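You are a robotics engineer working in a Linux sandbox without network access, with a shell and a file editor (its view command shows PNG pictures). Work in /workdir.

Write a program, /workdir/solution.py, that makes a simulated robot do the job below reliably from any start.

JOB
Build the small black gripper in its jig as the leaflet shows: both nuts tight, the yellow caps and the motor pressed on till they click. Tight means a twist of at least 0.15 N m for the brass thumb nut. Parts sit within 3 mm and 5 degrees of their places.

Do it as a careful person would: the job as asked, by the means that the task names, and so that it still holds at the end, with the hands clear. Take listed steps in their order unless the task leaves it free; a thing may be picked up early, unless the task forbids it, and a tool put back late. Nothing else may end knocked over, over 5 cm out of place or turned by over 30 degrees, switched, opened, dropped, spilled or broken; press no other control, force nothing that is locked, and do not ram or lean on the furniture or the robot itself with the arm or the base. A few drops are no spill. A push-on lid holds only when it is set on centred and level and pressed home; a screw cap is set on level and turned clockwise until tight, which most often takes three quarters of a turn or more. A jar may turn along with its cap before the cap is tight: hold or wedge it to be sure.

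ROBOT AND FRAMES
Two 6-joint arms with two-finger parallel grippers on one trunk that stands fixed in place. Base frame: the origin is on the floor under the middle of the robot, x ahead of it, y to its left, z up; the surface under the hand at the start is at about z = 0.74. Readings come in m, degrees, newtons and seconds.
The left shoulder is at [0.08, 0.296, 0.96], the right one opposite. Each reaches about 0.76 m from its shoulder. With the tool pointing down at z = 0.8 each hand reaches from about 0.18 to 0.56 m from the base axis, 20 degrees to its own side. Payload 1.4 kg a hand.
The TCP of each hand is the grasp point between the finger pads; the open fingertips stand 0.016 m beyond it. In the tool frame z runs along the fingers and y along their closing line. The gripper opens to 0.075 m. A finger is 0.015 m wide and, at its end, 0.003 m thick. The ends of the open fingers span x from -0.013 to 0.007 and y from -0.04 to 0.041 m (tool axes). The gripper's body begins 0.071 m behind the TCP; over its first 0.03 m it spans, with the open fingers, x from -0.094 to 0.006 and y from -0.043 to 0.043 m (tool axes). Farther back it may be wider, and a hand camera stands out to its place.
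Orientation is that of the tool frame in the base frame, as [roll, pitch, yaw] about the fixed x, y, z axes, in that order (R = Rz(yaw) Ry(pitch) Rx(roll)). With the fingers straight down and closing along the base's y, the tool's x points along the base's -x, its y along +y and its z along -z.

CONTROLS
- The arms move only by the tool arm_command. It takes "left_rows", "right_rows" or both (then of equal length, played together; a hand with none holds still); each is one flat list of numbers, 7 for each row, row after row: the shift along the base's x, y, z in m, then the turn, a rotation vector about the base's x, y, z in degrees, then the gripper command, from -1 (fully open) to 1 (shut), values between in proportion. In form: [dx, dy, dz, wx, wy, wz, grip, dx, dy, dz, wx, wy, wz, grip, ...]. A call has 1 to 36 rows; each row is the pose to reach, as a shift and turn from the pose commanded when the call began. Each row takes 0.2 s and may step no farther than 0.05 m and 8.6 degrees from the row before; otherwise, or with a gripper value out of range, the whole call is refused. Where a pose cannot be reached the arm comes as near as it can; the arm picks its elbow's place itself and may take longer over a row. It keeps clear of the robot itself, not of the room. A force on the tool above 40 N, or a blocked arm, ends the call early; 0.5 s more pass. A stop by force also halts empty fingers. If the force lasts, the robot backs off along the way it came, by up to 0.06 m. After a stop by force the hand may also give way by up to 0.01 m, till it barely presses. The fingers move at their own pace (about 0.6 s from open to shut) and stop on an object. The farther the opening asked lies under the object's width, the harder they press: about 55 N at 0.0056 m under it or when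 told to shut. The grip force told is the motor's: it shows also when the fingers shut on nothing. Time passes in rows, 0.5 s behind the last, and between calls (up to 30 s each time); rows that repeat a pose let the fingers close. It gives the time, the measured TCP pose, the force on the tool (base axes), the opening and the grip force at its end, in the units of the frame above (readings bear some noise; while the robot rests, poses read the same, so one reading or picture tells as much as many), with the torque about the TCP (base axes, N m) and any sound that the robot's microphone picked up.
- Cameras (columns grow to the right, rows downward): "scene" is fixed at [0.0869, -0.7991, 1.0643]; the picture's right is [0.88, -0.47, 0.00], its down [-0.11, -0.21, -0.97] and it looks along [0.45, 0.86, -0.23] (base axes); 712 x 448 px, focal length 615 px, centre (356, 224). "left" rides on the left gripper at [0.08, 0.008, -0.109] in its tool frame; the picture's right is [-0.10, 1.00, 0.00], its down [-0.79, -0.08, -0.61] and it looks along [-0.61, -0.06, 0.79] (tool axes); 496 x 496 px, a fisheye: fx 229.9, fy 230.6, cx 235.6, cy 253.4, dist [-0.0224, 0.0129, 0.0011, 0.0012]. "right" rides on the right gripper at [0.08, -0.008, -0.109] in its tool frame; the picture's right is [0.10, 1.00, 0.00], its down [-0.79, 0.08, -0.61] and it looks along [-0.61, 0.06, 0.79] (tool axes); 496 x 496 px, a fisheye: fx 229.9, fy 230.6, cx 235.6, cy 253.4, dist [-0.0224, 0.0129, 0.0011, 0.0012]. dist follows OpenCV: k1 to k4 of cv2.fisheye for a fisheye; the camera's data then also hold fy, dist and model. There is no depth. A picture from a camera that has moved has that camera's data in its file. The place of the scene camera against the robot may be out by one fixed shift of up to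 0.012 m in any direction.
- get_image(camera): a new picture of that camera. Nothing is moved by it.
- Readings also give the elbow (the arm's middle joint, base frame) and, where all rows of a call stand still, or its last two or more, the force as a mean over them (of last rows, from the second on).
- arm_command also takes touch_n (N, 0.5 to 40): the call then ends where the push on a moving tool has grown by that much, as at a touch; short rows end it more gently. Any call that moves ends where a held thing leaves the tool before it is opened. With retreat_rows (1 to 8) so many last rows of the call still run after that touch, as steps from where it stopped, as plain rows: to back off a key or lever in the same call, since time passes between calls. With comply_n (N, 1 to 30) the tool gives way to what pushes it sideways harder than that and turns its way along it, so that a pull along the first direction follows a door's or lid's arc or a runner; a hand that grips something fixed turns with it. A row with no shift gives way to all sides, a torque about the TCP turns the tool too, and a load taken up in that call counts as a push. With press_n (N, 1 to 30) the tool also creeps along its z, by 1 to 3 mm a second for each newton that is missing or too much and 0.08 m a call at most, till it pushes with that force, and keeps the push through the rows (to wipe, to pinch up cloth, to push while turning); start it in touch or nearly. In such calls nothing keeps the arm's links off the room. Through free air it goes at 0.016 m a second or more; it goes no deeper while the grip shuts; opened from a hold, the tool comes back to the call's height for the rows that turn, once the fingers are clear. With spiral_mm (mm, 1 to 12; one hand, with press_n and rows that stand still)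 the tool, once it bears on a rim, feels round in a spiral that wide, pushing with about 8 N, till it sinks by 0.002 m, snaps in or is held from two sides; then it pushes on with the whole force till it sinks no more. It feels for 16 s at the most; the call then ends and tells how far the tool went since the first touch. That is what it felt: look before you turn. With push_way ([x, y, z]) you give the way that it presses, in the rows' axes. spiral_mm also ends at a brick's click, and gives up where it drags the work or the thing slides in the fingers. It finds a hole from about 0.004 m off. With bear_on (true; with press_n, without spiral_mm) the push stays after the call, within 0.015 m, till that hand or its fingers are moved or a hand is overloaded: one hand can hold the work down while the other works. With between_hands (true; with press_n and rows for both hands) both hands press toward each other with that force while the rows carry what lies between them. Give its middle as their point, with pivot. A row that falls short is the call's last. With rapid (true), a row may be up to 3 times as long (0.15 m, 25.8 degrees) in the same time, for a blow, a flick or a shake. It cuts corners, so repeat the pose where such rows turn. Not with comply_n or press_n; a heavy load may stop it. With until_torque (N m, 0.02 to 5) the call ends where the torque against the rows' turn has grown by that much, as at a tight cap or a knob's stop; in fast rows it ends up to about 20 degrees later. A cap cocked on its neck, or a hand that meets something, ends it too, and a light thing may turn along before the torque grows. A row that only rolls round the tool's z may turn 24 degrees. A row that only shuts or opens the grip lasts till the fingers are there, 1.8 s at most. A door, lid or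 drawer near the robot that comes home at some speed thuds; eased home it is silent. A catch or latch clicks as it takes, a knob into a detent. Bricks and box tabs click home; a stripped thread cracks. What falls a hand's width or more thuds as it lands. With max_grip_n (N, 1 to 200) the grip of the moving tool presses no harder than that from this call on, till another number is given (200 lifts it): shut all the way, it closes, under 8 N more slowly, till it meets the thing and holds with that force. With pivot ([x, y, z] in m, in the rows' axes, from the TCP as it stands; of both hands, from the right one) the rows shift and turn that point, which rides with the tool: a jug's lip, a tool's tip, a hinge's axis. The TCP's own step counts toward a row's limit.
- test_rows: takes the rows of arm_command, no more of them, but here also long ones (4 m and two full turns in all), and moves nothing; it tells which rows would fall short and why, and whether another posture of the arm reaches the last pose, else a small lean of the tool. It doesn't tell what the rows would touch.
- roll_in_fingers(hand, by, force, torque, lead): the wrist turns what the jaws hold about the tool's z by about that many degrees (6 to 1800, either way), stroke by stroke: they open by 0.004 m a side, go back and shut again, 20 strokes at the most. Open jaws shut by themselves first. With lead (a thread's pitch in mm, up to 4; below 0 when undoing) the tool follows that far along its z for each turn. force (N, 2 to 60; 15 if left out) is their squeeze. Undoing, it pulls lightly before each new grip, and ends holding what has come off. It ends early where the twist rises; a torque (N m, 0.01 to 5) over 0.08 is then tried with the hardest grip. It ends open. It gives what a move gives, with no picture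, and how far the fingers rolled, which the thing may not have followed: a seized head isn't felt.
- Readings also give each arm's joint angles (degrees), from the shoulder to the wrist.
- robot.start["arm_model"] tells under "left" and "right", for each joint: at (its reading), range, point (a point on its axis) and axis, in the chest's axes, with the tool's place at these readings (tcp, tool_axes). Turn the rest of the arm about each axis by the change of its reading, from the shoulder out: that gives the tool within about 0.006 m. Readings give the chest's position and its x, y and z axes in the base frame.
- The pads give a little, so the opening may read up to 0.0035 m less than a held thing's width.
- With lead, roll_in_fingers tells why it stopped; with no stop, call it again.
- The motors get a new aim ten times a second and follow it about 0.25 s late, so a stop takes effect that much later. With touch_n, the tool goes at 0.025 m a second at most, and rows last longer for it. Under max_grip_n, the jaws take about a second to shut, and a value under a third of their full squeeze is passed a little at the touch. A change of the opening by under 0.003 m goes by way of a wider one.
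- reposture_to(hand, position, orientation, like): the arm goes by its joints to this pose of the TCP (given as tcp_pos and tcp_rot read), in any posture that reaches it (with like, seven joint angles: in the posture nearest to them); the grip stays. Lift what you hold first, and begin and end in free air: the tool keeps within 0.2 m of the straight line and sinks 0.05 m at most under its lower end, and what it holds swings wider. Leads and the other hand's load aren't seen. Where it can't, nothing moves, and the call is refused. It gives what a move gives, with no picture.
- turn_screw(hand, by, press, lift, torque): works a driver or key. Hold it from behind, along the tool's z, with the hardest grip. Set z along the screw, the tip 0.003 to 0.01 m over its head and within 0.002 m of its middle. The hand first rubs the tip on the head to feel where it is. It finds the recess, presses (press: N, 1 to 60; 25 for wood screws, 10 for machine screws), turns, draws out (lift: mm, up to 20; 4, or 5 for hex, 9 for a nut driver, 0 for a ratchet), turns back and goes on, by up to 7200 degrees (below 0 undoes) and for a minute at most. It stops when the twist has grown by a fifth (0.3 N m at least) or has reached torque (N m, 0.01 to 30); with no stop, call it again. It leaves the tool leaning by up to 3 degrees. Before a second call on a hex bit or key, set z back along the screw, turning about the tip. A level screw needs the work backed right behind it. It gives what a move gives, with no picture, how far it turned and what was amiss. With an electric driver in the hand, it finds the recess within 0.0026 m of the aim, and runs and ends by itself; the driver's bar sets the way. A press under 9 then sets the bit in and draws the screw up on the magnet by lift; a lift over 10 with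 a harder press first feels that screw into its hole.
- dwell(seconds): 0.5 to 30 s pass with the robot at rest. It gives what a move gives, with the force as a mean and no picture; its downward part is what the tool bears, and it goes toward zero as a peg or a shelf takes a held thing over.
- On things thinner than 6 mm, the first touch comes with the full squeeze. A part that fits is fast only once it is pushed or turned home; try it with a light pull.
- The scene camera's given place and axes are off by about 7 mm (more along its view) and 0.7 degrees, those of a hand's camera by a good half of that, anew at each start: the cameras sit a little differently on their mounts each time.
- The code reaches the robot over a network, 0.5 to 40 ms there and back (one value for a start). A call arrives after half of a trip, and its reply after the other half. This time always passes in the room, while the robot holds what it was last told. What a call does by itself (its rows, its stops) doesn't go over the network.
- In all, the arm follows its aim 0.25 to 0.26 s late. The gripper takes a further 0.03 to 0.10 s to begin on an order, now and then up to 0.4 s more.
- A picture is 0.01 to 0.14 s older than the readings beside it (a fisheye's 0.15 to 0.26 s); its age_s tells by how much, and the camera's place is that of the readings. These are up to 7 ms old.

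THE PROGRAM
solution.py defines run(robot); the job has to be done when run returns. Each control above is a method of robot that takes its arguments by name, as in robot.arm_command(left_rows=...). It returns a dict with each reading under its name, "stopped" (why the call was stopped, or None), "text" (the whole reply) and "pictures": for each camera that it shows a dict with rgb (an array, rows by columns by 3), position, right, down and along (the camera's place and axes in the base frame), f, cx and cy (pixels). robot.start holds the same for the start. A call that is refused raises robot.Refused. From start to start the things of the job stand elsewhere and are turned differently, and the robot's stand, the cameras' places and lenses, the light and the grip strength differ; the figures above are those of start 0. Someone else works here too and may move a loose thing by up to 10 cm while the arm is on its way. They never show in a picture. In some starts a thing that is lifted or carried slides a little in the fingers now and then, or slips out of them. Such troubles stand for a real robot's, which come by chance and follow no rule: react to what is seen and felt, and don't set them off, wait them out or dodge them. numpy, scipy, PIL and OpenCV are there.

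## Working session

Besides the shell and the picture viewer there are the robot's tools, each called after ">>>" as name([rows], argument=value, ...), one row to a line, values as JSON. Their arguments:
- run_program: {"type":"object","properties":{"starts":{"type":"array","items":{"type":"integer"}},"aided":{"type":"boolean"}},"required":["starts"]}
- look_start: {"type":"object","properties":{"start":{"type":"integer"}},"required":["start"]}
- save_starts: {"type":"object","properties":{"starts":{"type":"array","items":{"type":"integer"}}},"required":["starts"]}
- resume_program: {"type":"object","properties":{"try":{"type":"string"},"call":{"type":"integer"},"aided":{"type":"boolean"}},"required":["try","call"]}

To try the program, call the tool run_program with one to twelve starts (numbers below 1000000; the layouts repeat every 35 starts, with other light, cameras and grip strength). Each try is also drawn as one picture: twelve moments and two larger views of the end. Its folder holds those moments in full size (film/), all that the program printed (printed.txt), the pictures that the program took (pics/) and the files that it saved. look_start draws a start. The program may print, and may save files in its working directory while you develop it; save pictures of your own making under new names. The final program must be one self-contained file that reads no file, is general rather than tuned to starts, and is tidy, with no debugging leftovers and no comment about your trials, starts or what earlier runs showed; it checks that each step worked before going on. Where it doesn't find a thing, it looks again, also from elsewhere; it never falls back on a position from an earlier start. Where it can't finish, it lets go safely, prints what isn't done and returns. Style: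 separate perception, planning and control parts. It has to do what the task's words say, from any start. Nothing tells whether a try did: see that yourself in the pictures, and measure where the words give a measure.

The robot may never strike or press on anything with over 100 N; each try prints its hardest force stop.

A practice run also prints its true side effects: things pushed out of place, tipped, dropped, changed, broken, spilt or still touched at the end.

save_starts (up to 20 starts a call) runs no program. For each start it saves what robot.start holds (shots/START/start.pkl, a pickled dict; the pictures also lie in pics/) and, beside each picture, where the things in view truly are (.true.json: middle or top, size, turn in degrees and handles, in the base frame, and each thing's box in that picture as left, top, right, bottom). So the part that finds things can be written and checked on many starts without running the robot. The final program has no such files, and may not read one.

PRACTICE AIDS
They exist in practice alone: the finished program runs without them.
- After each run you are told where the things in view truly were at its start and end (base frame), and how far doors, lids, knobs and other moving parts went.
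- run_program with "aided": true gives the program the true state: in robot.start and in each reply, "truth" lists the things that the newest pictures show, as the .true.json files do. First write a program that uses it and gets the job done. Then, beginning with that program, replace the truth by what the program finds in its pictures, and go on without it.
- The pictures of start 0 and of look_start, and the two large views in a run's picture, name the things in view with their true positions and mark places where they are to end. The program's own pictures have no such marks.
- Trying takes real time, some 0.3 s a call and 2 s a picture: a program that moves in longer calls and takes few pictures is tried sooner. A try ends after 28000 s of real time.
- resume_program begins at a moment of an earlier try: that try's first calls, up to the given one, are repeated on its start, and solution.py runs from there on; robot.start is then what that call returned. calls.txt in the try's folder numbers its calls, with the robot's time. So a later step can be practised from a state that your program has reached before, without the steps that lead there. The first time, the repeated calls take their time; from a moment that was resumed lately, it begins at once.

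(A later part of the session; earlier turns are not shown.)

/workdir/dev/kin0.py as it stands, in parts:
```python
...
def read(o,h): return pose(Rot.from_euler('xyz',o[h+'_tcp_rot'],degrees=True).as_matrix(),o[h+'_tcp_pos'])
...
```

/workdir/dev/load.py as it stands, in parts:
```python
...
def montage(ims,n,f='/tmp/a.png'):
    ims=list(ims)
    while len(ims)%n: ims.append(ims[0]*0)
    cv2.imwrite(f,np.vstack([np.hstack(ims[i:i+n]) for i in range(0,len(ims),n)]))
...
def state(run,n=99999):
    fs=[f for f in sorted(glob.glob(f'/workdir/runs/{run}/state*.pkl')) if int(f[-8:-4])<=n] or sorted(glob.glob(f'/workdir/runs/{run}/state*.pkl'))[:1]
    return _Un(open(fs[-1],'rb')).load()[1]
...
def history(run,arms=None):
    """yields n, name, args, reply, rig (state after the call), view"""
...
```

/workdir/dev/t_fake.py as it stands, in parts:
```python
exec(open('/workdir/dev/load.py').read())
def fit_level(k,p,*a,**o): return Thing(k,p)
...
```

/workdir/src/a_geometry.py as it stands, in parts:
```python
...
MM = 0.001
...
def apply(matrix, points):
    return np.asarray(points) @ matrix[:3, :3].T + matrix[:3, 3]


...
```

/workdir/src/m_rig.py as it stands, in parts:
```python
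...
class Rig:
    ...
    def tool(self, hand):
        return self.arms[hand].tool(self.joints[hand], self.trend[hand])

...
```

```bash
cd /workdir; cat src/i_grasps.py src/j_routes.py src/h_terrain.py
```

```text
# ======================================================================================
# Planning: the leaflet's steps, and grasps that take a part to its seat
# ======================================================================================


class Step:
    """A part's seat in the jig (mm, degrees), and how far it goes down over its pins.

    The anchors are what it has to meet, each as the label of an earlier step and a point.
    """

    def __init__(self, label, kind, at, level, yaw, depth, anchors):
        self.label, self.kind, self.depth = label, kind, depth * MM
        self.seat = flat_pose(*np.multiply(at, MM), level * MM, yaw * DEG)
        self.anchors = [(base, np.r_[point, level] * MM) for base, point in anchors]


def leaflet_steps():
    sides = {"left": np.array([-1, 1]), "right": np.array([1, 1])}
    knuckle, joint = GEAR_PIN + LINK_ARM, IDLER_PIN + LINK_ARM
    steps = [Step("body", BODY, (0, 0), 0, 0, 5, [("jig", (0, 0))])]
    for name, kinds, at in (("gear link", (BRASS_LINK, STEEL_LINK), GEAR_PIN), ("idler link", (IDLER, IDLER), IDLER_PIN)):
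        steps += [Step(f"{side} {name}", kind, at * flip, 8, 90 + (LINK_ANGLE - 90) * flip[0], 12.5,
                       [("body", at * flip)] * 9 + [("jig", (at + LINK_ARM) * flip)])
                  for (side, flip), kind in zip(sides.items(), kinds)]
    steps += [Step("sensor", SENSOR, SENSOR_SEAT, 8, 0, 6, [("body", SENSOR_SEAT)]),
              Step("pinion", PINION, PINION_PIN, 8, 0, 7, [("body", PINION_PIN)])]
    steps += [Step(f"{side} finger", kind, knuckle * flip, 16.3, 0, 15.5,
                   [(f"{side} gear link", knuckle * flip), (f"{side} idler link", joint * flip)])
              for (side, flip), kind in zip(sides.items(), (LEFT_FINGER, RIGHT_FINGER))]
    steps += [Step(f"{side} {name} cap", CAP, at * flip, 24.5, 0, 7.3, [(f"{side} {name} link", at * flip)])
              for side, flip in sides.items() for name, at in (("idler", joint), ("gear", knuckle))]
    steps += [Step(f"{side} pad", PAD, (knuckle + FINGER_TAB) * flip, 23.3, 0, 18, [(f"{side} finger", (knuckle + FINGER_TAB) * flip)])
              for side, flip in sides.items()]
    steps += [Step("cover", COVER, (0, 0), 17, 0, 17, [("body", STUD * flip) for flip in sides.values()])]
    steps += [Step(f"{side} nut", NUT, STUD * flip, 29, 0, 6, [("body", STUD * flip)]) for side, flip in sides.items()]
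    return {step.label: step for step in steps + [Step("motor", MOTOR, PINION_PIN, 17.8, 0, 12, [("body", PINION_PIN)])]}


STEPS = leaflet_steps()


def is_exposed(label, built):
    """Whether the step's part could be knocked out of its seat, given the labels of all steps that are done."""
    held = {base for other in built for base, _ in STEPS[other].anchors} | ({"sensor", "pinion"} if "cover" in built else set())
    return label not in held and STEPS[label].kind not in (CAP, COVER, NUT, MOTOR)


def seat_on(step, jig, bases):
    """The step's seat, moved along with the parts that it rests on."""
    drawn = np.array([point for _, point in step.anchors])
    found = np.array([apply(inverse(jig.place) @ bases[base].place @ inverse(STEPS[base].seat), point) if base in bases else point
                      for base, point in step.anchors])
    found[:, 2] = drawn[:, 2]
    turn = np.angle(complex(*(found[-1] - found[0])[:2]) * complex(*(drawn[-1] - drawn[0])[:2]).conjugate() + 1e-12)
    return jig.place @ pose(found.mean(0), rot_z(turn)) @ pose(-drawn.mean(0)) @ step.seat


def flats(at, heading, width, level=0, cost=0.0):
    """Holds on two parallel faces: place (mm), heading (degrees), width, finger tips' level, cost."""
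    return [(at, heading + turn, width, level, cost) for turn in (0, 180)]


def all_round(at, width, level, cost=0.0, pitch=20, first=0):
    return [(at, heading, width, level, cost) for heading in np.arange(first, first + 360, pitch)]


def mirrored_holds(holds):
    return [((-x, y), 180 - heading, *rest) for (x, y), heading, *rest in holds]


WING_HOLDS = flats((28, -14), 0, 54) + flats((-28, -14), 0, 54)
PIN_HOLDS = all_round((42, 0), 5.8, 10.5, 1.6)
GEAR_LINK_HOLDS = flats((29, 0), 0, 13, 2.5, 0.3) + all_round((0, 0), 34.5, 0, 0, 22.5, 5.75) + PIN_HOLDS
FINGER_HOLDS = (flats((-4.2, 12), 109.1, 14.8) + flats((-18.1, 38), 125, 14, cost=0.4)
                + flats(FINGER_TAB, 90, 6, 11, 1.2) + flats(FINGER_TAB, 0, 22, 11, 1.5))
HOLDS = {
    BODY: WING_HOLDS + flats((0, -53), 90, 29, 6) + flats((0, 22), 90, 34, cost=0.4),
    BRASS_LINK: GEAR_LINK_HOLDS,
    STEEL_LINK: GEAR_LINK_HOLDS,
    IDLER: flats((15, 0), 0, 13) + flats((22, 0), 0, 13, 2.5, 0.3) + flats((3, 0), 0, 13, cost=3) + PIN_HOLDS,
    SENSOR: [((0, 0), 0, 14, 0, 0), ((0, 0), 90, 24, 0, 0)],
    PINION: [((0, 0), heading, 8, 10.5, 0) for heading in (0, 18)] + [((0, 0), 0, 22.5, 0, 5)],
    LEFT_FINGER: mirrored_holds(FINGER_HOLDS),
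    RIGHT_FINGER: FINGER_HOLDS,
    CAP: [((0, 0), 0, 13.6, 2, 0)],
    PAD: [((0, 0), 90, 15, 2, 0), ((0, 0), 0, 30, 2, 0.1), ((0, -8), 90, 15, 2, 3)],
    COVER: WING_HOLDS + flats((0, 22), 90, 34, cost=0.4) + flats((44, -14), 0, 54, cost=1.5) + flats((-44, -14), 0, 54, cost=1.5),
    NUT: [((0, 0), 0, 23.5, 3, 0)],
    MOTOR: [((0, 0), 0, 26.6, 22, 0)],
}
TILTS = np.array([-37, -30, -20, -10, 0, 10, 17, 24, 30, 35, 40, 45, 50]) * DEG
FAR_TILTS = np.array([52, 54, 55.5, 57, 60, 63]) * DEG
FLATTEST_TILT = 54 * DEG
CAMERA_LEVER = 0.163
HOVER = 0.05
STROKE_STEP = 7 * DEG
LAST_DROP = 0.5 * MM

# How much wider than a part the fingers open: to take it from the table, to take it from
# among other things, to let it go, and to turn freely round a nut.
ROOMY, CRAMPED, RELEASE, NUT_SPARE = 14 * MM, 7 * MM, 6 * MM, 12 * MM


class Grasp:
    """A hand, and its tool's pose in the part's frame.

    A grasp that comes askew to the faces turns the part as it shuts, by an uncertain angle.
    One that leans beyond the flattest tilt has to hold the part higher up, or the hand's camera
    meets the table. Such awkward grasps only fetch a part from where no other reaches it.
    """

    def __init__(self, hand, hold, tilt, skew):
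        at, heading, width, level, cost = hold
        self.hand, self.tilt, self.width = hand, tilt, width * MM
        self.level = max(level * MM, (tilt - FLATTEST_TILT) * CAMERA_LEVER)
        self.awkward = skew != 0 or tilt > TILTS[-1]
        self.round = width in (5.8, 8, 34.5)
        self.span = self.width + 0.5 * MM * abs(skew)
        self.cost = cost + 0.6 * ((tilt - 8 * DEG) / (40 * DEG)) ** 2 + max(tilt / DEG - 50, 0) + 0.15 * abs(skew)
        turn = tool_rotation((heading + skew) * DEG, tilt)
        pad = turn @ PAD_POINT
        lowest = (FINGER_TIP @ turn.T)[:, 2].min()
        self.tool = pose(np.r_[np.multiply(at, MM) - pad[:2], self.level - lowest], turn)

    def opening(self, spare):
        return min(self.span + spare, FULL_OPENING)

    def suits(self, shape):
        """Whether enough of the part lies between the fingers, and the hand keeps clear of the rest."""
        between = apply(self.tool, PAD_POINT + np.linspace(-0.5, 0.5, 9)[:, None] * (0, self.width, 0))
        points = apply(self.tool, hand_points(round(self.opening(2 * MM) / MM)))
        clear = shape.height_at(points) <= np.maximum(points[:, 2], 0) + 0.5 * MM
        return clear.all() and shape.height_at(between).max() > self.level + 4 * MM


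def holds_of(kind):
    """The holds on a part; on a toppled one, those of its holds that still close about level."""
    if kind in HOLDS:
        return HOLDS[kind]
    holds = set()
    for at, heading, width, level, _ in HOLDS[kind.upright]:
        across = rot_z(heading * DEG)[:, 1]
        top = kind.upright.shape.height_at((np.r_[at, 0] + np.linspace(-0.5, 0.5, 9)[:, None] * width * across) * MM).max()
        x, y, z = apply(kind.rest, np.r_[at, level / 2] * MM + top / 2 * UP) / MM
        across = kind.rest[:3, :3] @ across
        if abs(across[2]) < 0.5:
            holds.update(flats((x, y), round(np.arctan2(-across[0], across[1]) / DEG) % 180, width, max(z - 6.5, 0)))
    return sorted(holds)


def turns_onto(kind, side):
    """Poses over a spot in which a toppled part, turned about the fingers' closing line, drops onto that side."""
    poses, most = [], TILTS[-1] - TILTS[0]
    for heading in {hold[1] % 180 for hold in holds_of(kind)}:
        ahead, aside, up = rot_z(-heading * DEG) @ kind.rest[:3, :3] @ side.rest[2, :3]
        if abs(aside) < 0.3 and up > -0.2:
            turn = rot_y(np.clip(np.arctan2(-ahead, up), -most, most)) @ rot_z(-heading * DEG)
            poses.append(pose(np.r_[-turn[:2] @ kind.shape.middle, 2 * MM - (kind.shape.points @ turn[2]).min()], turn))
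    return poses


def righting_turns(kind):
    """The turns that bring a toppled part as near to upright as one carry can."""
    sides = sorted(sides_of(kind.upright), key=lambda side: tilt_of(side.rest))
    return next(filter(None, (turns_onto(kind, side) for side in sides if tilt_of(side.rest) < tilt_of(kind.rest) - 5 * DEG)), [])


@functools.lru_cache(maxsize=None)
def grasps_of(kind, awkward=False):
    tilts, skews = (np.r_[TILTS, FAR_TILTS], (0, -10, 10, -25, 25, -40, 40)) if awkward else (TILTS, (0,))
    grasps = (Grasp(*choice) for choice in itertools.product(HANDS, holds_of(kind), tilts, skews))
    return [grasp for grasp in grasps if grasp.awkward == awkward and grasp.suits(kind.shape)]


def alike(kind, place):
    """All poses in which a part of the kind looks the same as at the place."""
    return [place @ flat_pose(0, 0, 0, yaw) for yaw in np.arange(0, 2 * np.pi - 1e-6, kind.period or 20 * DEG)]


def grasp_costs(arms, terrain, grasps, places, spare):
    """The cost of each grasp (columns) on the part at each place (rows); infinite if impossible."""
    tools = np.array(places)[:, None] @ np.array([grasp.tool for grasp in grasps])
    costs = np.full(tools.shape[:2], np.inf)
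    for hand, opening in {(grasp.hand, grasp.opening(spare)) for grasp in grasps}:
        group = np.flatnonzero([(grasp.hand, grasp.opening(spare)) == (hand, opening) for grasp in grasps])
        leeway = np.minimum(arms[hand].leeway(tools[:, group]), arms[hand].leeway(pose(HOVER * UP) @ tools[:, group]))
        rows, columns = np.nonzero(leeway > 3 * DEG)
        clearance = terrain.clearance(tools[rows, group[columns]], hand_points(round(opening / MM)))
        costs[rows, group[columns]] = (np.array([np.inf, 1.0, 0.3, 0.0])[clearance]
                                       + np.maximum(1 - leeway[rows, columns] / (25 * DEG), 0) ** 2)
    return costs + [grasp.cost for grasp in grasps]


def resting_spots(terrain, table, kind):
    """Poses at free spots across the table, over which a part's middle can be put down."""
    room, places = terrain.room(table), terrain.COARSE.places
    need, spots = kind.shape.radius + 8 * MM, []
    for wish in ((0.33, 0.0), (0.38, 0.17), (0.38, -0.17), (0.4, 0.33), (0.4, -0.33)):
        liking = np.where(room > need, np.minimum(room - need, 0.025) - 0.25 * length(places - wish), -np.inf)
        if liking.max() > -0.04:
            spots.append(places.reshape(-1, 2)[liking.argmax()])
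    return [flat_pose(*spot, TABLE, yaw) for spot in spots for yaw in np.arange(0, kind.period or 1e-6, 30 * DEG)]


class Transfer:
    """One carry: the part, the grasp, the part's poses before and after, and the cost of the whole way."""

    def __init__(self, part, grasp, source, goal, final, cost):
        self.part, self.grasp, self.source, self.goal, self.final, self.cost = part, grasp, source, goal, final, cost


def plan_transfer(arms, terrain, table, part, seat, failed=()):
    """The first carry on the best way to the seat, by way of the table if need be; None if there is no way.

    A toppled part is turned over instead. The failed grasps are shunned.
    """
    kind, grasps, spots = part.kind, grasps_of(part.kind), resting_spots(terrain, table, part.kind)
    upright = kind is kind.upright
    starts = alike(kind, raised(part.place, LAST_DROP + part.on_table * (TABLE - part.place[2, 3])))
    goals = alike(kind, raised(seat, LAST_DROP)) if upright else [spot @ turn for turn in righting_turns(kind) for spot in spots]
    if not goals or not grasps:
        return None
    stops, spares = [starts, goals], (ROOMY if part.on_table else CRAMPED, RELEASE)
    if grasp_costs(arms, terrain, grasps, starts, spares[0]).min() > 4:
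        awkward = grasps_of(kind, True)
        grasps = grasps + list(itertools.compress(awkward, np.isfinite(grasp_costs(arms, terrain, awkward, starts, spares[0]).min(0))))
    penalties = [1.5 * failed.count(grasp) for grasp in grasps]
    tables = [grasp_costs(arms, terrain, grasps, places, spare) for places, spare in zip(stops, spares)]
    tables[1] = 2 * tables[1] + [np.inf if grasp.awkward else 2 * (grasp.tilt > 42 * DEG) for grasp in grasps]
    if not part.on_table or (tables[0].min(0) + tables[1].min(0)).min() > tables[0].min() + tables[1].min() + 1:
        stops += [alike(kind, spot @ pose(-kind.shape.middle * (1, 1, 0))) for spot in spots]
        tables += [grasp_costs(arms, terrain, grasps, places, ROOMY) for places in stops[2:]]
    costs = np.array([table.min(0) for table in tables])
    carries = np.array([(row + costs + penalties).min(1) for row in costs]) + 1
    np.fill_diagonal(carries, np.inf)
    if not part.on_table:
        carries[0, 1] = np.inf
    to_go = np.where(np.arange(len(stops)) == 1, 0, np.inf)
    for _ in range(3):
        to_go = np.minimum(to_go, (carries + to_go).min(1))
    stop = (carries[0] + to_go).argmin()
    chosen, cost = (costs[0] + costs[stop] + penalties).argmin(), carries[0, stop] + to_go[stop]
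    if cost == np.inf:
        return None
    source, goal = (stops[i][tables[i][:, chosen].argmin()] for i in (0, stop))
    return Transfer(part, grasps[chosen], raised(source, -LAST_DROP), raised(goal, -LAST_DROP * (stop == 1)), upright and stop == 1, cost)


class Shove:
    """A push with the shut fingers: the tool's pose at the start, the way that it goes, and the way that the part goes."""

    def __init__(self, part, hand, start, way, shift):
        self.part, self.hand, self.start, self.way, self.shift = part, hand, start, way, shift


def shoves_of(part, arm):
    """Yields the pushes on a part that the arm can make. The hand is rolled on its side, so that it can lean and reach farther."""
    outline = apply(part.place, part.kind.shape.sole)
    middle, pushing_point = np.r_[outline.mean(0)[:2], TABLE + 5 * MM], np.array([FINGER_FRONT, 0, 12.5 * MM])
    for direction, side, slant, tilt in itertools.product(np.arange(0, 360, 10) * DEG, (-1, 1), (90, 110), (20, 45, 52, 58)):
        ahead = rot_z(direction)[:, 0]
        turn = tool_rotation(direction - side * slant * DEG, tilt * DEG) @ rot_z(side * np.pi / 2)
        along, aside, _ = ((outline - middle) @ rot_z(direction)).T
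        touch = pose(middle + along[abs(aside) < 5 * MM].min(initial=0) * ahead - turn @ pushing_point, turn)
        for run_up, distance in itertools.product((0.015, 0.03), (0.03, 0.06)):
            start, way = pose(-run_up * ahead) @ touch, (run_up + distance) * ahead
            if arm.leeway(np.array([pose(step + lift * UP) @ start for step in (0, way) for lift in (0, HOVER)])).min() > 5 * DEG:
                yield Shove(part, arm.hand, start, way, distance * ahead)


def plan_shove(arms, terrain, with_part, table, part):
    """For a part that no grasp reaches, the push that leaves it easiest to grasp; None if there is none."""
    @functools.lru_cache(maxsize=None)
    def cost(*shift):
        middle = part.middle + shift
        places = [pose(middle, rot_z(turn * DEG)) @ pose(-part.middle) @ part.place for turn in (-40, 0, 40)]
        costs = grasp_costs(arms, terrain, grasps_of(part.kind), places, ROOMY).min(1)
        return np.minimum(costs, 8).mean() + 50 * min(length((middle - arm.base)[:2]) for arm in arms.values())

    def is_free(shove):
        tools = np.array([pose(share * shove.way) @ shove.start for share in np.linspace(0, 1, 12)])
        track = apply(part.place, part.kind.shape.sole) + np.linspace(0.3, 1, 8)[:, None, None] * shove.shift
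        return with_part.clearance(tools[:1], hand_points(0))[0] > 2 and terrain.clearance(tools, hand_points(0)).min() > 2 \
            and room[terrain.COARSE.cells(track)].min() > 0

    room = terrain.room(table)
    shoves = [shove for arm in arms.values() for shove in shoves_of(part, arm)] if part.on_table and grasps_of(part.kind) else []
    return min(filter(is_free, shoves), key=lambda shove: cost(*shove.shift), default=None)


def free_strokes(arms, terrain, grasp, seat):
    """The unbroken clockwise runs of poses through which the grasp can turn a nut at the seat."""
    places = np.array([flat_pose(*seat[:3, 3], yaw) for yaw in np.arange(30, -31, -1) * STROKE_STEP])
    runs, count = ndimage.label(grasp_costs(arms, terrain, [grasp], places, NUT_SPARE)[:, 0] < grasp.cost + 0.4)
    return [places[runs == number] for number in range(1, count + 1)]


def plan_stroke(arms, terrain, seat):
    """The best grasp for running a nut down at the seat, and the nut's poses in one stroke."""
    choices = [(grasp, places[max(0, len(places) // 2 - 13):][:27])
               for grasp in grasps_of(NUT) for places in free_strokes(arms, terrain, grasp, seat)]
    return max(choices, key=lambda choice: len(choice[1]) - 6 * choice[0].cost, default=(None, []))


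# ======================================================================================
# Planning: routes and viewpoints
# ======================================================================================


def rest_pose(arm):
    return arm.station(20 * DEG * OUTWARD[arm.hand], 0.27, 0.215, 12 * DEG)


def survey_poses(arms, variant):
    """Stations from which the two hands, side by side, see the whole table; each variant has others."""
    swing, inward = ((0, 0), (-17, 0.02), (17, 0.02))[variant % 3]
    stations = [(0.27, 40, 12), (0.27, 0, 12), (0.27, -40, 12), (0.46, -30, 20), (0.48, 0, 22), (0.46, 30, 20)]
    return [{hand: arm.station((bearing + swing) * DEG, reach + inward * np.sign(0.4 - reach), 0.215, tilt * DEG)
             for hand, arm in arms.items()} for reach, bearing, tilt in stations]


def search_poses(arm, point):
    """Two stations from which a hand sees the table round the point."""
    reach = np.clip(length(point[:2] - arm.base[:2]) - 0.02, 0.27, 0.56)
    tilt, height = np.interp(reach, (0.48, 0.56), (20, 32)), np.interp(reach, (0.48, 0.56), (0.18, 0.15))
    return [arm.station(arm.bearing(point) + swing * DEG, reach, height, tilt * DEG) for swing in (-15, 15)]


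def close_up_poses(arm, point):
    """Poses from which a hand sees the point from nearby, from either side as far as the arm allows."""
    poses = []
    for side in (-1, 1):
        tools = np.array([pose(point + 0.06 * UP, tool_rotation(arm.bearing(point) + side * turn * DEG, tilt * DEG))
                          for turn, tilt in ((65, 12), (45, 22), (35, 35), (25, 45))])
        poses += list(tools[arm.leeway(tools) > 8 * DEG][:1])
    return poses


def calibration_poses(arm, jig):
    """Views of the jig from nearby, with the wrist turned in various ways."""
    side, poses = OUTWARD[arm.hand], []
    offsets = lattice((0.135, 0.03), (0.21, 0.03), (0.02, 0.02)) + (-0.06, 0, 0.12)
    for turn, tilt, roll in ((0, 35, 0), (-45, 22, 15), (-60, 15, -15), (0, 10, 0), (60, 15, 15), (45, 22, -15)):
        rotation = tool_rotation(arm.bearing(jig.middle) + turn * DEG * side, tilt * DEG, roll * DEG * side)
        tools = np.array([pose(jig.place[:3, 3] + offset, rotation) for offset in offsets])
        tools = tools[arm.leeway(tools) > 4 * DEG]
        if len(tools):
            rays = np.array([apply(inverse(tool @ arm.mount()), jig.middle) for tool in tools])
            poses.append(tools[np.argmin(length(unit(rays) - (0, -0.5, 0.86)) + 2 * length(rays))])
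    return poses


def plan_route(arm, terrain, start, goal, points, other_limb):
    """Waypoints on which the points that ride with the tool pass clear of everything, or None."""
    def drawn_back(tool, back, up, aside=0):
        return pose(up * UP - rot_z(arm.bearing(tool[:3, 3])) @ (back, aside, 0)) @ tool

    def gap(tool):
        return other_limb.query(limb_points(arm, tool), distance_upper_bound=0.1)[0].min()

    def clear(corners, margins):
        if arm.leeway(np.array(corners[1:])).min() < 1.5 * DEG:
            return False
        joints = arm.joints_for(np.array(corners))
        path = np.vstack([np.linspace(a, b, int(abs(b - a).max() / DEG) + 2) for a, b in zip(joints, joints[1:])])
        tools = np.array([arm.tool(angles) for angles in path])
        from_ends = np.minimum(*(abs(path - joints[end]).max(1) for end in (0, -1)))
        sunk = tools.copy()
        sunk[:, 2, 3] -= np.minimum(from_ends * 0.1, 12 * MM)
        return tools[:, 2, 3].min() > tools[[0, -1], 2, 3].min() - 0.02 \
            and (terrain.clearance(sunk, points) >= np.minimum(from_ends // (1.5 * DEG), margins)).all() \
            and all(gap(tool) > least_gap for tool in tools[::4])

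    least_gap = min(0.03, 0.8 * gap(start))
    detours = [(0, 0), (0, 0.03), (0.03, 0.06), (0.08, 0.02), (0.08, 0.09), (0.15, 0.15), (0.03, 0.06, 0.07), (0.03, 0.06, -0.07)]
    vias = [[drawn_back(tool, *detour) for tool, detour in zip((start, goal), pair) if any(detour)]
            for pair in sorted(itertools.product(detours, repeat=2), key=lambda pair: np.abs(np.concatenate(pair)).sum())]
    return next((via + [goal] for margins in (3, 1) for via in vias + [[rest_pose(arm)]] if clear([start, *via, goal], margins)), None)


# ======================================================================================
# Planning: what stands in a hand's way
# ======================================================================================

FINGER_TIP = np.array([(FINGER_FRONT, 0, 16 * MM), (-4 * MM, 0, 16 * MM)])
PAD_POINT = np.array([1.5 * MM, 0, 12 * MM])
SPARE_ROOM = 9 * MM


@functools.lru_cache(maxsize=None)
def hand_points(opening_mm):
    """Points on the fingers, and with some room to spare on the gripper's body and its camera."""
    points = []
    for z in np.array([16, 14, 12, 9, 6, 2, -2, -7, -12, -19, -27, -37, -48]) * MM:
        back, inner, outer = (np.interp(-z, -FINGER_SECTIONS[:, 0], FINGER_SECTIONS[:, i]) for i in (1, 2, 3))
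        across = [side * (opening_mm * MM / 2 + y) for side in (-1, 1) for y in (inner, outer)]
        points += itertools.product(np.linspace(back, FINGER_FRONT, min(8, int(2 + (FINGER_FRONT - back) / (5 * MM)))), across, [z])
    across, half_width = np.linspace(-1, 1, 9), opening_mm * MM / 2 + 0.031
    points += itertools.product(np.linspace(-0.1, 0.014, 5), across * half_width, [-0.05])
    points += itertools.product(np.linspace(-0.1, 0.014, 5), across * max(half_width, 0.048), [-0.072, -0.095])
    points += itertools.product((-0.085, -0.044, -0.003), (-0.04, 0, 0.04), np.linspace(-0.25, -0.12, 6))
    points += itertools.product((0.04, 0.062, 0.08, 0.098), (-0.026, 0, 0.026), (-0.125, -0.097))
    return np.array(points, np.float32)


class Terrain:
    """The heights of all that is on the table in millimetres, widened by several margins."""

    GRID = Grid((0.1, -0.8), (0.95, 0.8), MM)
    COARSE = Grid((0.102, -0.798), (0.95, 0.8), 5 * MM)
    MARGINS = (1, 3, 5)
    PATCH = 0.088

    def __init__(self, surroundings, things):
        heights = np.clip(surroundings / MM, 0, 255).astype(np.uint8)
        self.heights = cv2.resize(heights, self.GRID.shape[::-1], interpolation=cv2.INTER_NEAREST)
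        x, y = self.GRID.axes
        self.heights[np.ix_(x < PEDESTAL_FRONT, abs(y) < PEDESTAL_SIDE)] = PEDESTAL_HEIGHT / MM
        for thing in things:
            points = apply(thing.place, thing.kind.shape.roof)
            np.maximum.at(self.heights, self.GRID.cells(points), np.clip((points[:, 2] - TABLE) / MM, 1, 255).astype(np.uint8))
        self.layers = [cv2.dilate(self.heights, cv2.getStructuringElement(cv2.MORPH_ELLIPSE, (2 * margin + 1,) * 2))
                       for margin in self.MARGINS]

    def clearance(self, tools, points):
        """For each pose of the tool, how many of the margins its points keep; 0 is a collision."""
        places = points @ np.float32(np.swapaxes(tools[:, :3, :3], 1, 2)) + np.float32(tools[:, None, :3, 3])
        cells, heights = self.GRID.cells(places), (places[..., 2] - TABLE) / MM
        return sum((layer[cells] <= np.maximum(heights, 0) + 0.5).all(1) & (heights.min(1) > -SPARE_ROOM / MM) for layer in self.layers)

    def level_under(self, kind, place):
        """The height at which a part would come to rest if it were lowered from the place."""
        return TABLE + self.heights[self.GRID.cells(apply(place, kind.shape.sole))].max() * MM

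    def resting_poses(self, shape, spots, yaw):
        """How a part that is turned by yaw comes to rest over each of the spots: at the slant that brings it lowest."""
        ring = 2.5 * MM * np.array([(1, 0, 0), (0, 1, 0), (-1, 0, 0), (0, -1, 0)])
        inward = (shape.height_at(shape.sole[:, None] + ring) > shape.low[2]).sum(1)
        centred = flat_pose(0, 0, 0, yaw) @ pose(-shape.sole.mean(0))
        feet = apply(centred, shape.sole[inward == inward.max()][::2])[:, :2]
        step, slopes = MM / 8, lattice((0.64, 0.08), (0.64, 0.08))
        grounds = self.heights[self.GRID.cells(feet[:, None] + spots)].astype(np.int16) * 8
        levels = np.array([(grounds - np.int16(feet @ slope / step)[:, None]).max(0) for slope in slopes]) * step
        x, y = slopes[(levels + 0.5 * MM * length(slopes)[:, None]).argmin(0)].T
        places = np.tile(np.eye(4), (len(spots), 1, 1))
        places[:, :3, :3] = Rotation.from_rotvec(unit(np.c_[y, -x, 0 * x]) * np.arctan(np.hypot(x, y))[:, None]).as_matrix()
        places[:, :3, 3] = np.c_[spots, TABLE + levels.min(0)]
        return places @ centred

    def rests_near(self, kind, point):
        """Yields the ways in which a fallen part may lie in the patch round the point: a side, with poses of one turn."""
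        spots = point + lattice((self.PATCH / 2, 4 * MM), (self.PATCH / 2, 4 * MM))
        for side in sides_of(kind):
            for yaw in np.arange(0, side.period or 1e-6, 5 * MM / side.shape.radius):
                yield side, self.resting_poses(side.shape, spots, yaw)

    def room(self, table):
        """For each coarse cell, how far it is to the next thing or to the table's edge."""
        taken = cv2.dilate(self.heights, np.ones((5, 5)))[2::5, 2::5] > 0
        return ndimage.distance_transform_edt(table & ~taken) * self.COARSE.cell


def limb_points(arm, tool):
    """A rough cloud of points on the hand and the forearm."""
    swing, shoulder, elbow, wrist, *_ = arm.backward(tool)
    upper = arm.base + rot_z(swing) @ (SHOULDER_OUT + UPPER_ARM * np.sin(shoulder), 0, UPPER_ARM * np.cos(shoulder))
    lower = apply(tool, -FLANGE)
    middle = lower - rot_z(swing) @ rot_y(shoulder + elbow + wrist) @ (0, 0, WRIST)
    spine = np.vstack([np.linspace(upper, middle, 7), lower, apply(tool, (-0.044, 0, -0.13))])
    return np.vstack([apply(tool, hand_points(70)[::3]), (spine[:, None] + 0.045 * np.r_[np.eye(3), -np.eye(3)]).reshape(-1, 3)])
```

```bash
cd /workdir; cat dev/load.py; cat dev/fits.py; W=200 dev/lg 034_start153 623 646; ls runs/034_start153 | head -30; ls runs/034_start153/pics | sed -n 1,5p
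```

```text
import glob,pickle,sys,time
for _f in sorted(glob.glob('/workdir/src/*.py'),key=lambda f:f.replace('c_arm','c_u')): exec(compile(open(_f).read(),_f,'exec'))
np.set_printoptions(precision=2,suppress=True,linewidth=220)
U=np.r_[[MM]*3,[DEG]*3]
def DEBUG(*a,**k):
    if a: print(*a)
def calls(run):
    f=open(glob.glob(f'/workdir/runs/{run}/calls.pkl')[0],'rb')
    while True:
        try: yield pickle.load(f)
        except EOFError: return
def montage(ims,n,f='/tmp/a.png'):
    ims=list(ims)
    while len(ims)%n: ims.append(ims[0]*0)
    cv2.imwrite(f,np.vstack([np.hstack(ims[i:i+n]) for i in range(0,len(ims),n)]))
def draw(view,sights,scale=3,crop=None,centre=None,gamma=1):
    im=cv2.resize(view.rgb[...,::-1],None,fx=scale,fy=scale,interpolation=cv2.INTER_CUBIC)
    if gamma!=1: im=(255*(im/255.)**gamma).astype('u1')
    for s in sights:
        for q,m in zip(s.pixels,s.edges.materials): cv2.circle(im,tuple(np.round(((q+0.5)*scale-0.5)*8).astype(int)),5,(0,0,255) if MATERIALS[m] not in('crease','red') else (255,255,0),-1,cv2.LINE_AA,3)
    if crop:
        if centre is None: P=sights[-1].pixels;centre=(P.min(0)+P.max(0))/2
        im=cv2.getRectSubPix(im,(crop,crop),tuple(map(float,np.array(centre)*scale)))
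    return cv2.rotate(im,cv2.ROTATE_180)
class Fake:
    """ideal robot, for checking moves"""
    class Refused(Exception): pass
    def __init__(s,n=0):
        s.start=pickle.load(open(f'/workdir/shots/{n}/start.pkl','rb'));s.o=dict(s.start,stopped=None,text='');s.t=0
    def get_image(s,camera): return s.start
    def dwell(s,seconds): s.t+=seconds;return s.o
    def arm_command(s,**k):
        for h in HANDS:
            if h+'_rows' in k:
                r=np.array(k[h+'_rows']).reshape(-1,7);assert np.isfinite(r).all();d=np.diff(np.vstack([np.zeros(7),r]),axis=0);assert length(d[:,:3]).max()<0.05
                s.o[h+'_tcp_pos']=s.o[h+'_tcp_pos']+r[-1,:3];s.o[h+'_tcp_rot']=(Rotation.from_rotvec(r[-1,3:6],degrees=True)*Rotation.from_euler('xyz',s.o[h+'_tcp_rot'],degrees=True)).as_euler('xyz',degrees=True)
        s.t+=0.5+0.2*len(r);return s.o
class Replay:
    """answers with the recorded replies"""
    class Refused(Exception): pass
    def __init__(s,run): s.it=calls(run);s.start=next(s.it)[2];s.n=0
    def _next(s,name):
        n,k,o=next(s.it);s.n+=1;assert n==name,(s.n,n,name);s.args=k;return o
    def get_image(s,**k): return s._next('get_image')
    def dwell(s,**k): return s._next('dwell')
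    def arm_command(s,**k): return s._next('arm_command')
def truth(n):
    import json;T={}
    for f in glob.glob(f'/workdir/shots/{n%35}/pics/*.true.json'):
        for t in json.load(open(f))['things']: T[t['name'],tuple(t['centre'])]=t
    return list(T.values())
NAMES={'gripper body':'body','left gripper finger':'left finger','right gripper finger':'right finger','finger pad':'pad','drive pinion':'pinion','gear sensor':'sensor','gripper cover':'cover','pin cap':'cap','brass thumb nut':'nut','gripper motor':'motor'}
def true_parts(n):
    out=[]
    for t in truth(n):
        k=NAMES.get(t['name'],t['name'])
        if k in SHAPES: out.append((k,flat_pose(*t['centre'][:2],TABLE,t['yaw']*DEG)@pose(-SHAPES[k].middle*[1,1,0])))
    return out
KINDS={k.name:k for k in list(globals().values()) if isinstance(k,Kind)}
def survey(n):
    arms,views,jig,_=pickle.load(open(f'/tmp/sv{n}.pkl','rb'))
    return arms,views,Thing(JIG,jig),[Thing(KINDS[k],p) for k,p in pickle.load(open(f'/tmp/parts{n}.pkl','rb'))]
class _Un(pickle.Unpickler):
    def persistent_load(s,p): return None if p[0]=='robot' else globals()[p[1]] if p[0]=='class' else KINDS[p[1]] if p[0]=='kind' else max(sides_of(KINDS[p[1]]),key=lambda s:s.rest[2,:3]@p[2])
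def state(run,n=99999):
    fs=[f for f in sorted(glob.glob(f'/workdir/runs/{run}/state*.pkl')) if int(f[-8:-4])<=n] or sorted(glob.glob(f'/workdir/runs/{run}/state*.pkl'))[:1]
    return _Un(open(fs[-1],'rb')).load()[1]
def first_call(run):
    l=open(f'/workdir/runs/{run}/log.txt').readline().split()
    return int(l[0]) if l[1]=='resumed' else 0
def history(run,arms=None):
    """yields n, name, args, reply, rig (state after the call), view"""
    it=calls(run);r=Replay(run);rig=Rig(r);rig.arms=arms or state(run).arms;next(it)
    for n,(name,k,o) in enumerate(it,1+first_call(run)):
        v=None
        if name=='get_image': h=k['camera'];v=View(o['pictures'][h],rig.arms[h],rig.joints[h],rig.trend[h],rig.opening(h))
        elif 'left_tcp_pos' in o:
            rig.reading=o
            for h,arm in rig.arms.items():
                j=arm.backward(rig._read_pose(h));rig.trend[h]=np.clip(rig.trend[h]+(j-rig.joints[h])/(0.25*DEG),-1,1);rig.joints[h]=j
        yield n,name,k,o,rig,v
def crop(v,centre,sc=4,size=(380,300),pts=(),gamma=.6):
    c=v.pixels_of(np.asarray(centre));M=np.array([[-sc,0,size[0]/2+sc*c[0]],[0,-sc,size[1]/2+sc*c[1]]])
    im=cv2.warpAffine(v.rgb[...,::-1],M,size,flags=cv2.INTER_CUBIC);im=(255*(im/255.)**gamma).astype('u1')
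    for P,col in zip(pts,((255,0,255),(255,255,0),(0,255,0),(0,0,255))):
        for q in v.pixels_of(P)@M[:,:2].T+M[:,2]: cv2.circle(im,tuple(np.round(q*8).astype(int)),4,col,-1,cv2.LINE_AA,3)
    return im
def lines(run,word):
    return [(int(l.split()[0]),l.split(None,1)[1].strip()) for l in open(f'/workdir/runs/{run}/log.txt') if len(l.split())>1 and l.split()[0].isdigit() and l.split(None,1)[1].startswith(word)]
def true_of(o,kind,near):
    T=[t for t in o['truth'] if kind.name.split()[-1] in t['name'].split()[-1] and (kind.name.split()[0] in t['name'])]
    return min(T,key=lambda t:length(np.array(t['centre'])-near)) if T else None
def records(pat,test=lambda r:True):
    for f in sorted(glob.glob(f'/tmp/set_{pat}*.pkl')):
        for r in pickle.load(open(f,'rb')):
            if test(r): yield r
def true_pose(t,kind): return flat_pose(*t['centre'],t['yaw']*DEG)@pose(-kind.shape.middle)
def edge_pts(kind,q,v): return apply(q,kind.shape.edges_from(apply(inverse(q),v.camera[:3,3])).points)
import cv2,sys,numpy as np
ims=[];run=None
for a in sys.argv[1:]:
    if '_' in a: run=a
    else: ims.append(cv2.putText(cv2.imread(f'/workdir/runs/{run}/fit{int(a):04d}.jpg'),f'{run[9:]}:{a}',(4,16),0,0.5,(255,255,255),1))
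if len(ims)%2 and len(ims)>1: ims.append(ims[0]*0)
cv2.imwrite('/tmp/a.png',np.vstack([np.hstack(ims[i:i+2]) for i in range(0,len(ims),2)]))
623 SAVED left pad t=1012
623 == right pad right 30.00 52.00 False 13.34
629 hover [5.4 -2.2 -.5 1.1] .56
632 touch [-8.9 .1 -23.2 .1 2.5 .2]
633 floor 42.92 [-16.9 .1 2.8 .2 5.2 .2]
638 shut .00
640 setback the fingers missed the part
640 SAVED lost t=1039
644 [t=1046] heard: thud
calls.pkl
calls.txt
film
film.png
fit0084.jpg
fit0089.jpg
fit0092.jpg
fit0101.jpg
fit0112.jpg
fit0117.jpg
fit0120.jpg
fit0133.jpg
fit0145.jpg
fit0167.jpg
fit0226.jpg
fit0232.jpg
fit0236.jpg
fit0243.jpg
fit0255.jpg
fit0266.jpg
fit0271.jpg
fit0275.jpg
fit0284.jpg
fit0296.jpg
fit0301.jpg
fit0304.jpg
fit0313.jpg
fit0328.jpg
fit0333.jpg
fit0336.jpg
000_left.json
000_left.png
000_right.json
000_right.png
000_scene.json
```

```bash
cd /workdir; cat > dev/views.py <<'E'
exec(open('/workdir/dev/load.py').read())
run=sys.argv[1];want=[int(a) for a in sys.argv[2:]];ims=[]
for n,name,k,o,rig,v in history(run):
    if v is not None and (n in want or -1 in want and want[0]<=n<=want[1]):
        im=cv2.rotate((255*(v.rgb[...,::-1]/255.)**.7).astype('u1'),cv2.ROTATE_180)
        ims.append(cv2.putText(im,f'{n} {k["camera"]}',(4,16),0,0.6,(0,255,255),2))
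    if n>max(want): break
montage(ims,min(3,len(ims)))
E
python dev/views.py 034_start153 629 643 691 699 710 712; python - <<'E'
exec(open('/workdir/dev/load.py').read())
b=state('034_start153',623)
for t in b.loose+[b.jig]: print(t.kind.name,t.middle)
for n,name,k,o,rig,v in history('034_start153'):
    if 626<=n<=646 and 'right_tcp_pos' in o: print(n,name,rig.tool('right')[:3,3]/MM,o['right_wrist_force'],o['right_gripper_width'],apply(rig.tool('right'),(0.08,0,-.109))/MM)
    if n>646:break
E
```

```text
cover [ 0.56 -0.18  0.74]
nut [ 0.46 -0.18  0.75]
nut [ 0.36 -0.12  0.75]
motor [0.41 0.23 0.76]
pad [ 0.76 -0.32  0.75]
jig [ 0.56 -0.    0.75]
626 dwell [ 752.2  -321.86  811.25] [4.4, -0.7, -0.4] 0.0748 [ 618.93 -299.32  814.71]
627 dwell [ 750.91 -321.79  809.19] [4.2, -0.1, -0.8] 0.0748 [ 617.66 -299.26  813.5 ]
628 dwell [ 750.9  -321.79  808.98] [4.0, 0.2, 0.0] 0.0748 [ 617.65 -299.26  813.3 ]
630 arm_command [ 757.45 -321.36  777.63] [6.1, 0.7, -1.2] 0.0488 [ 623.77 -301.31  780.62]
631 arm_command [ 752.98 -321.83  754.89] [4.8, -0.1, -2.2] 0.0488 [ 619.44 -301.63  761.22]
632 arm_command [ 764.8  -322.52  773.49] [-4.4, 0.7, 4.2] 0.0488 [ 631.15 -302.15  771.58]
633 arm_command [ 772.65 -322.64  796.9 ] [-3.4, -0.5, 2.1] 0.0488 [ 639.23 -302.27  788.84]
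634 arm_command [ 756.5  -321.53  802.47] [-5.9, 0.0, 1.7] 0.0488 [ 622.8  -301.72  805.91]
635 arm_command [ 755.46 -322.42  796.72] [0.7, 0.2, 0.0] 0.0488 [ 621.8  -302.53  801.4 ]
636 arm_command [ 753.45 -322.45  797.07] [-1.2, 0.2, 0.0] 0.0488 [ 619.79 -302.86  802.74]
637 arm_command [ 757.49 -322.42  804.08] [1.4, 0.8, -0.3] 0.0488 [ 623.78 -302.55  806.81]
638 arm_command [ 756.45 -321.86  798.75] [0.8, -0.4, -0.2] 0.0 [ 622.73 -302.16  802.11]
639 arm_command [ 759.33 -320.75  803.04] [4.8, -0.4, -1.4] 0.0 [ 625.57 -301.11  804.91]
640 arm_command [ 766.32 -320.99  821.69] [-2.8, 0.2, 2.0] 0.006 [ 632.56 -301.65  817.89]
641 arm_command [ 777.74 -320.87  852.97] [-0.1, -0.7, 3.0] 0.006 [ 644.59 -302.    838.96]
642 arm_command [ 593.   -460.3   884.86] [-8.1, 2.4, -1.9] 0.0184 [ 473.64 -424.34  937.23]
643 dwell [ 596.43 -461.42  889.35] [-7.6, 2.6, -1.5] 0.0184 [ 476.25 -425.55  939.86]
644 dwell [ 596.95 -460.73  890.18] [-4.9, 0.0, -1.2] 0.0744 [ 476.72 -424.73  940.48]
646 arm_command [ 605.09 -176.12  887.44] [-0.5, -0.6, 0.4] 0.0744 [ 483.   -204.05  938.37]
```

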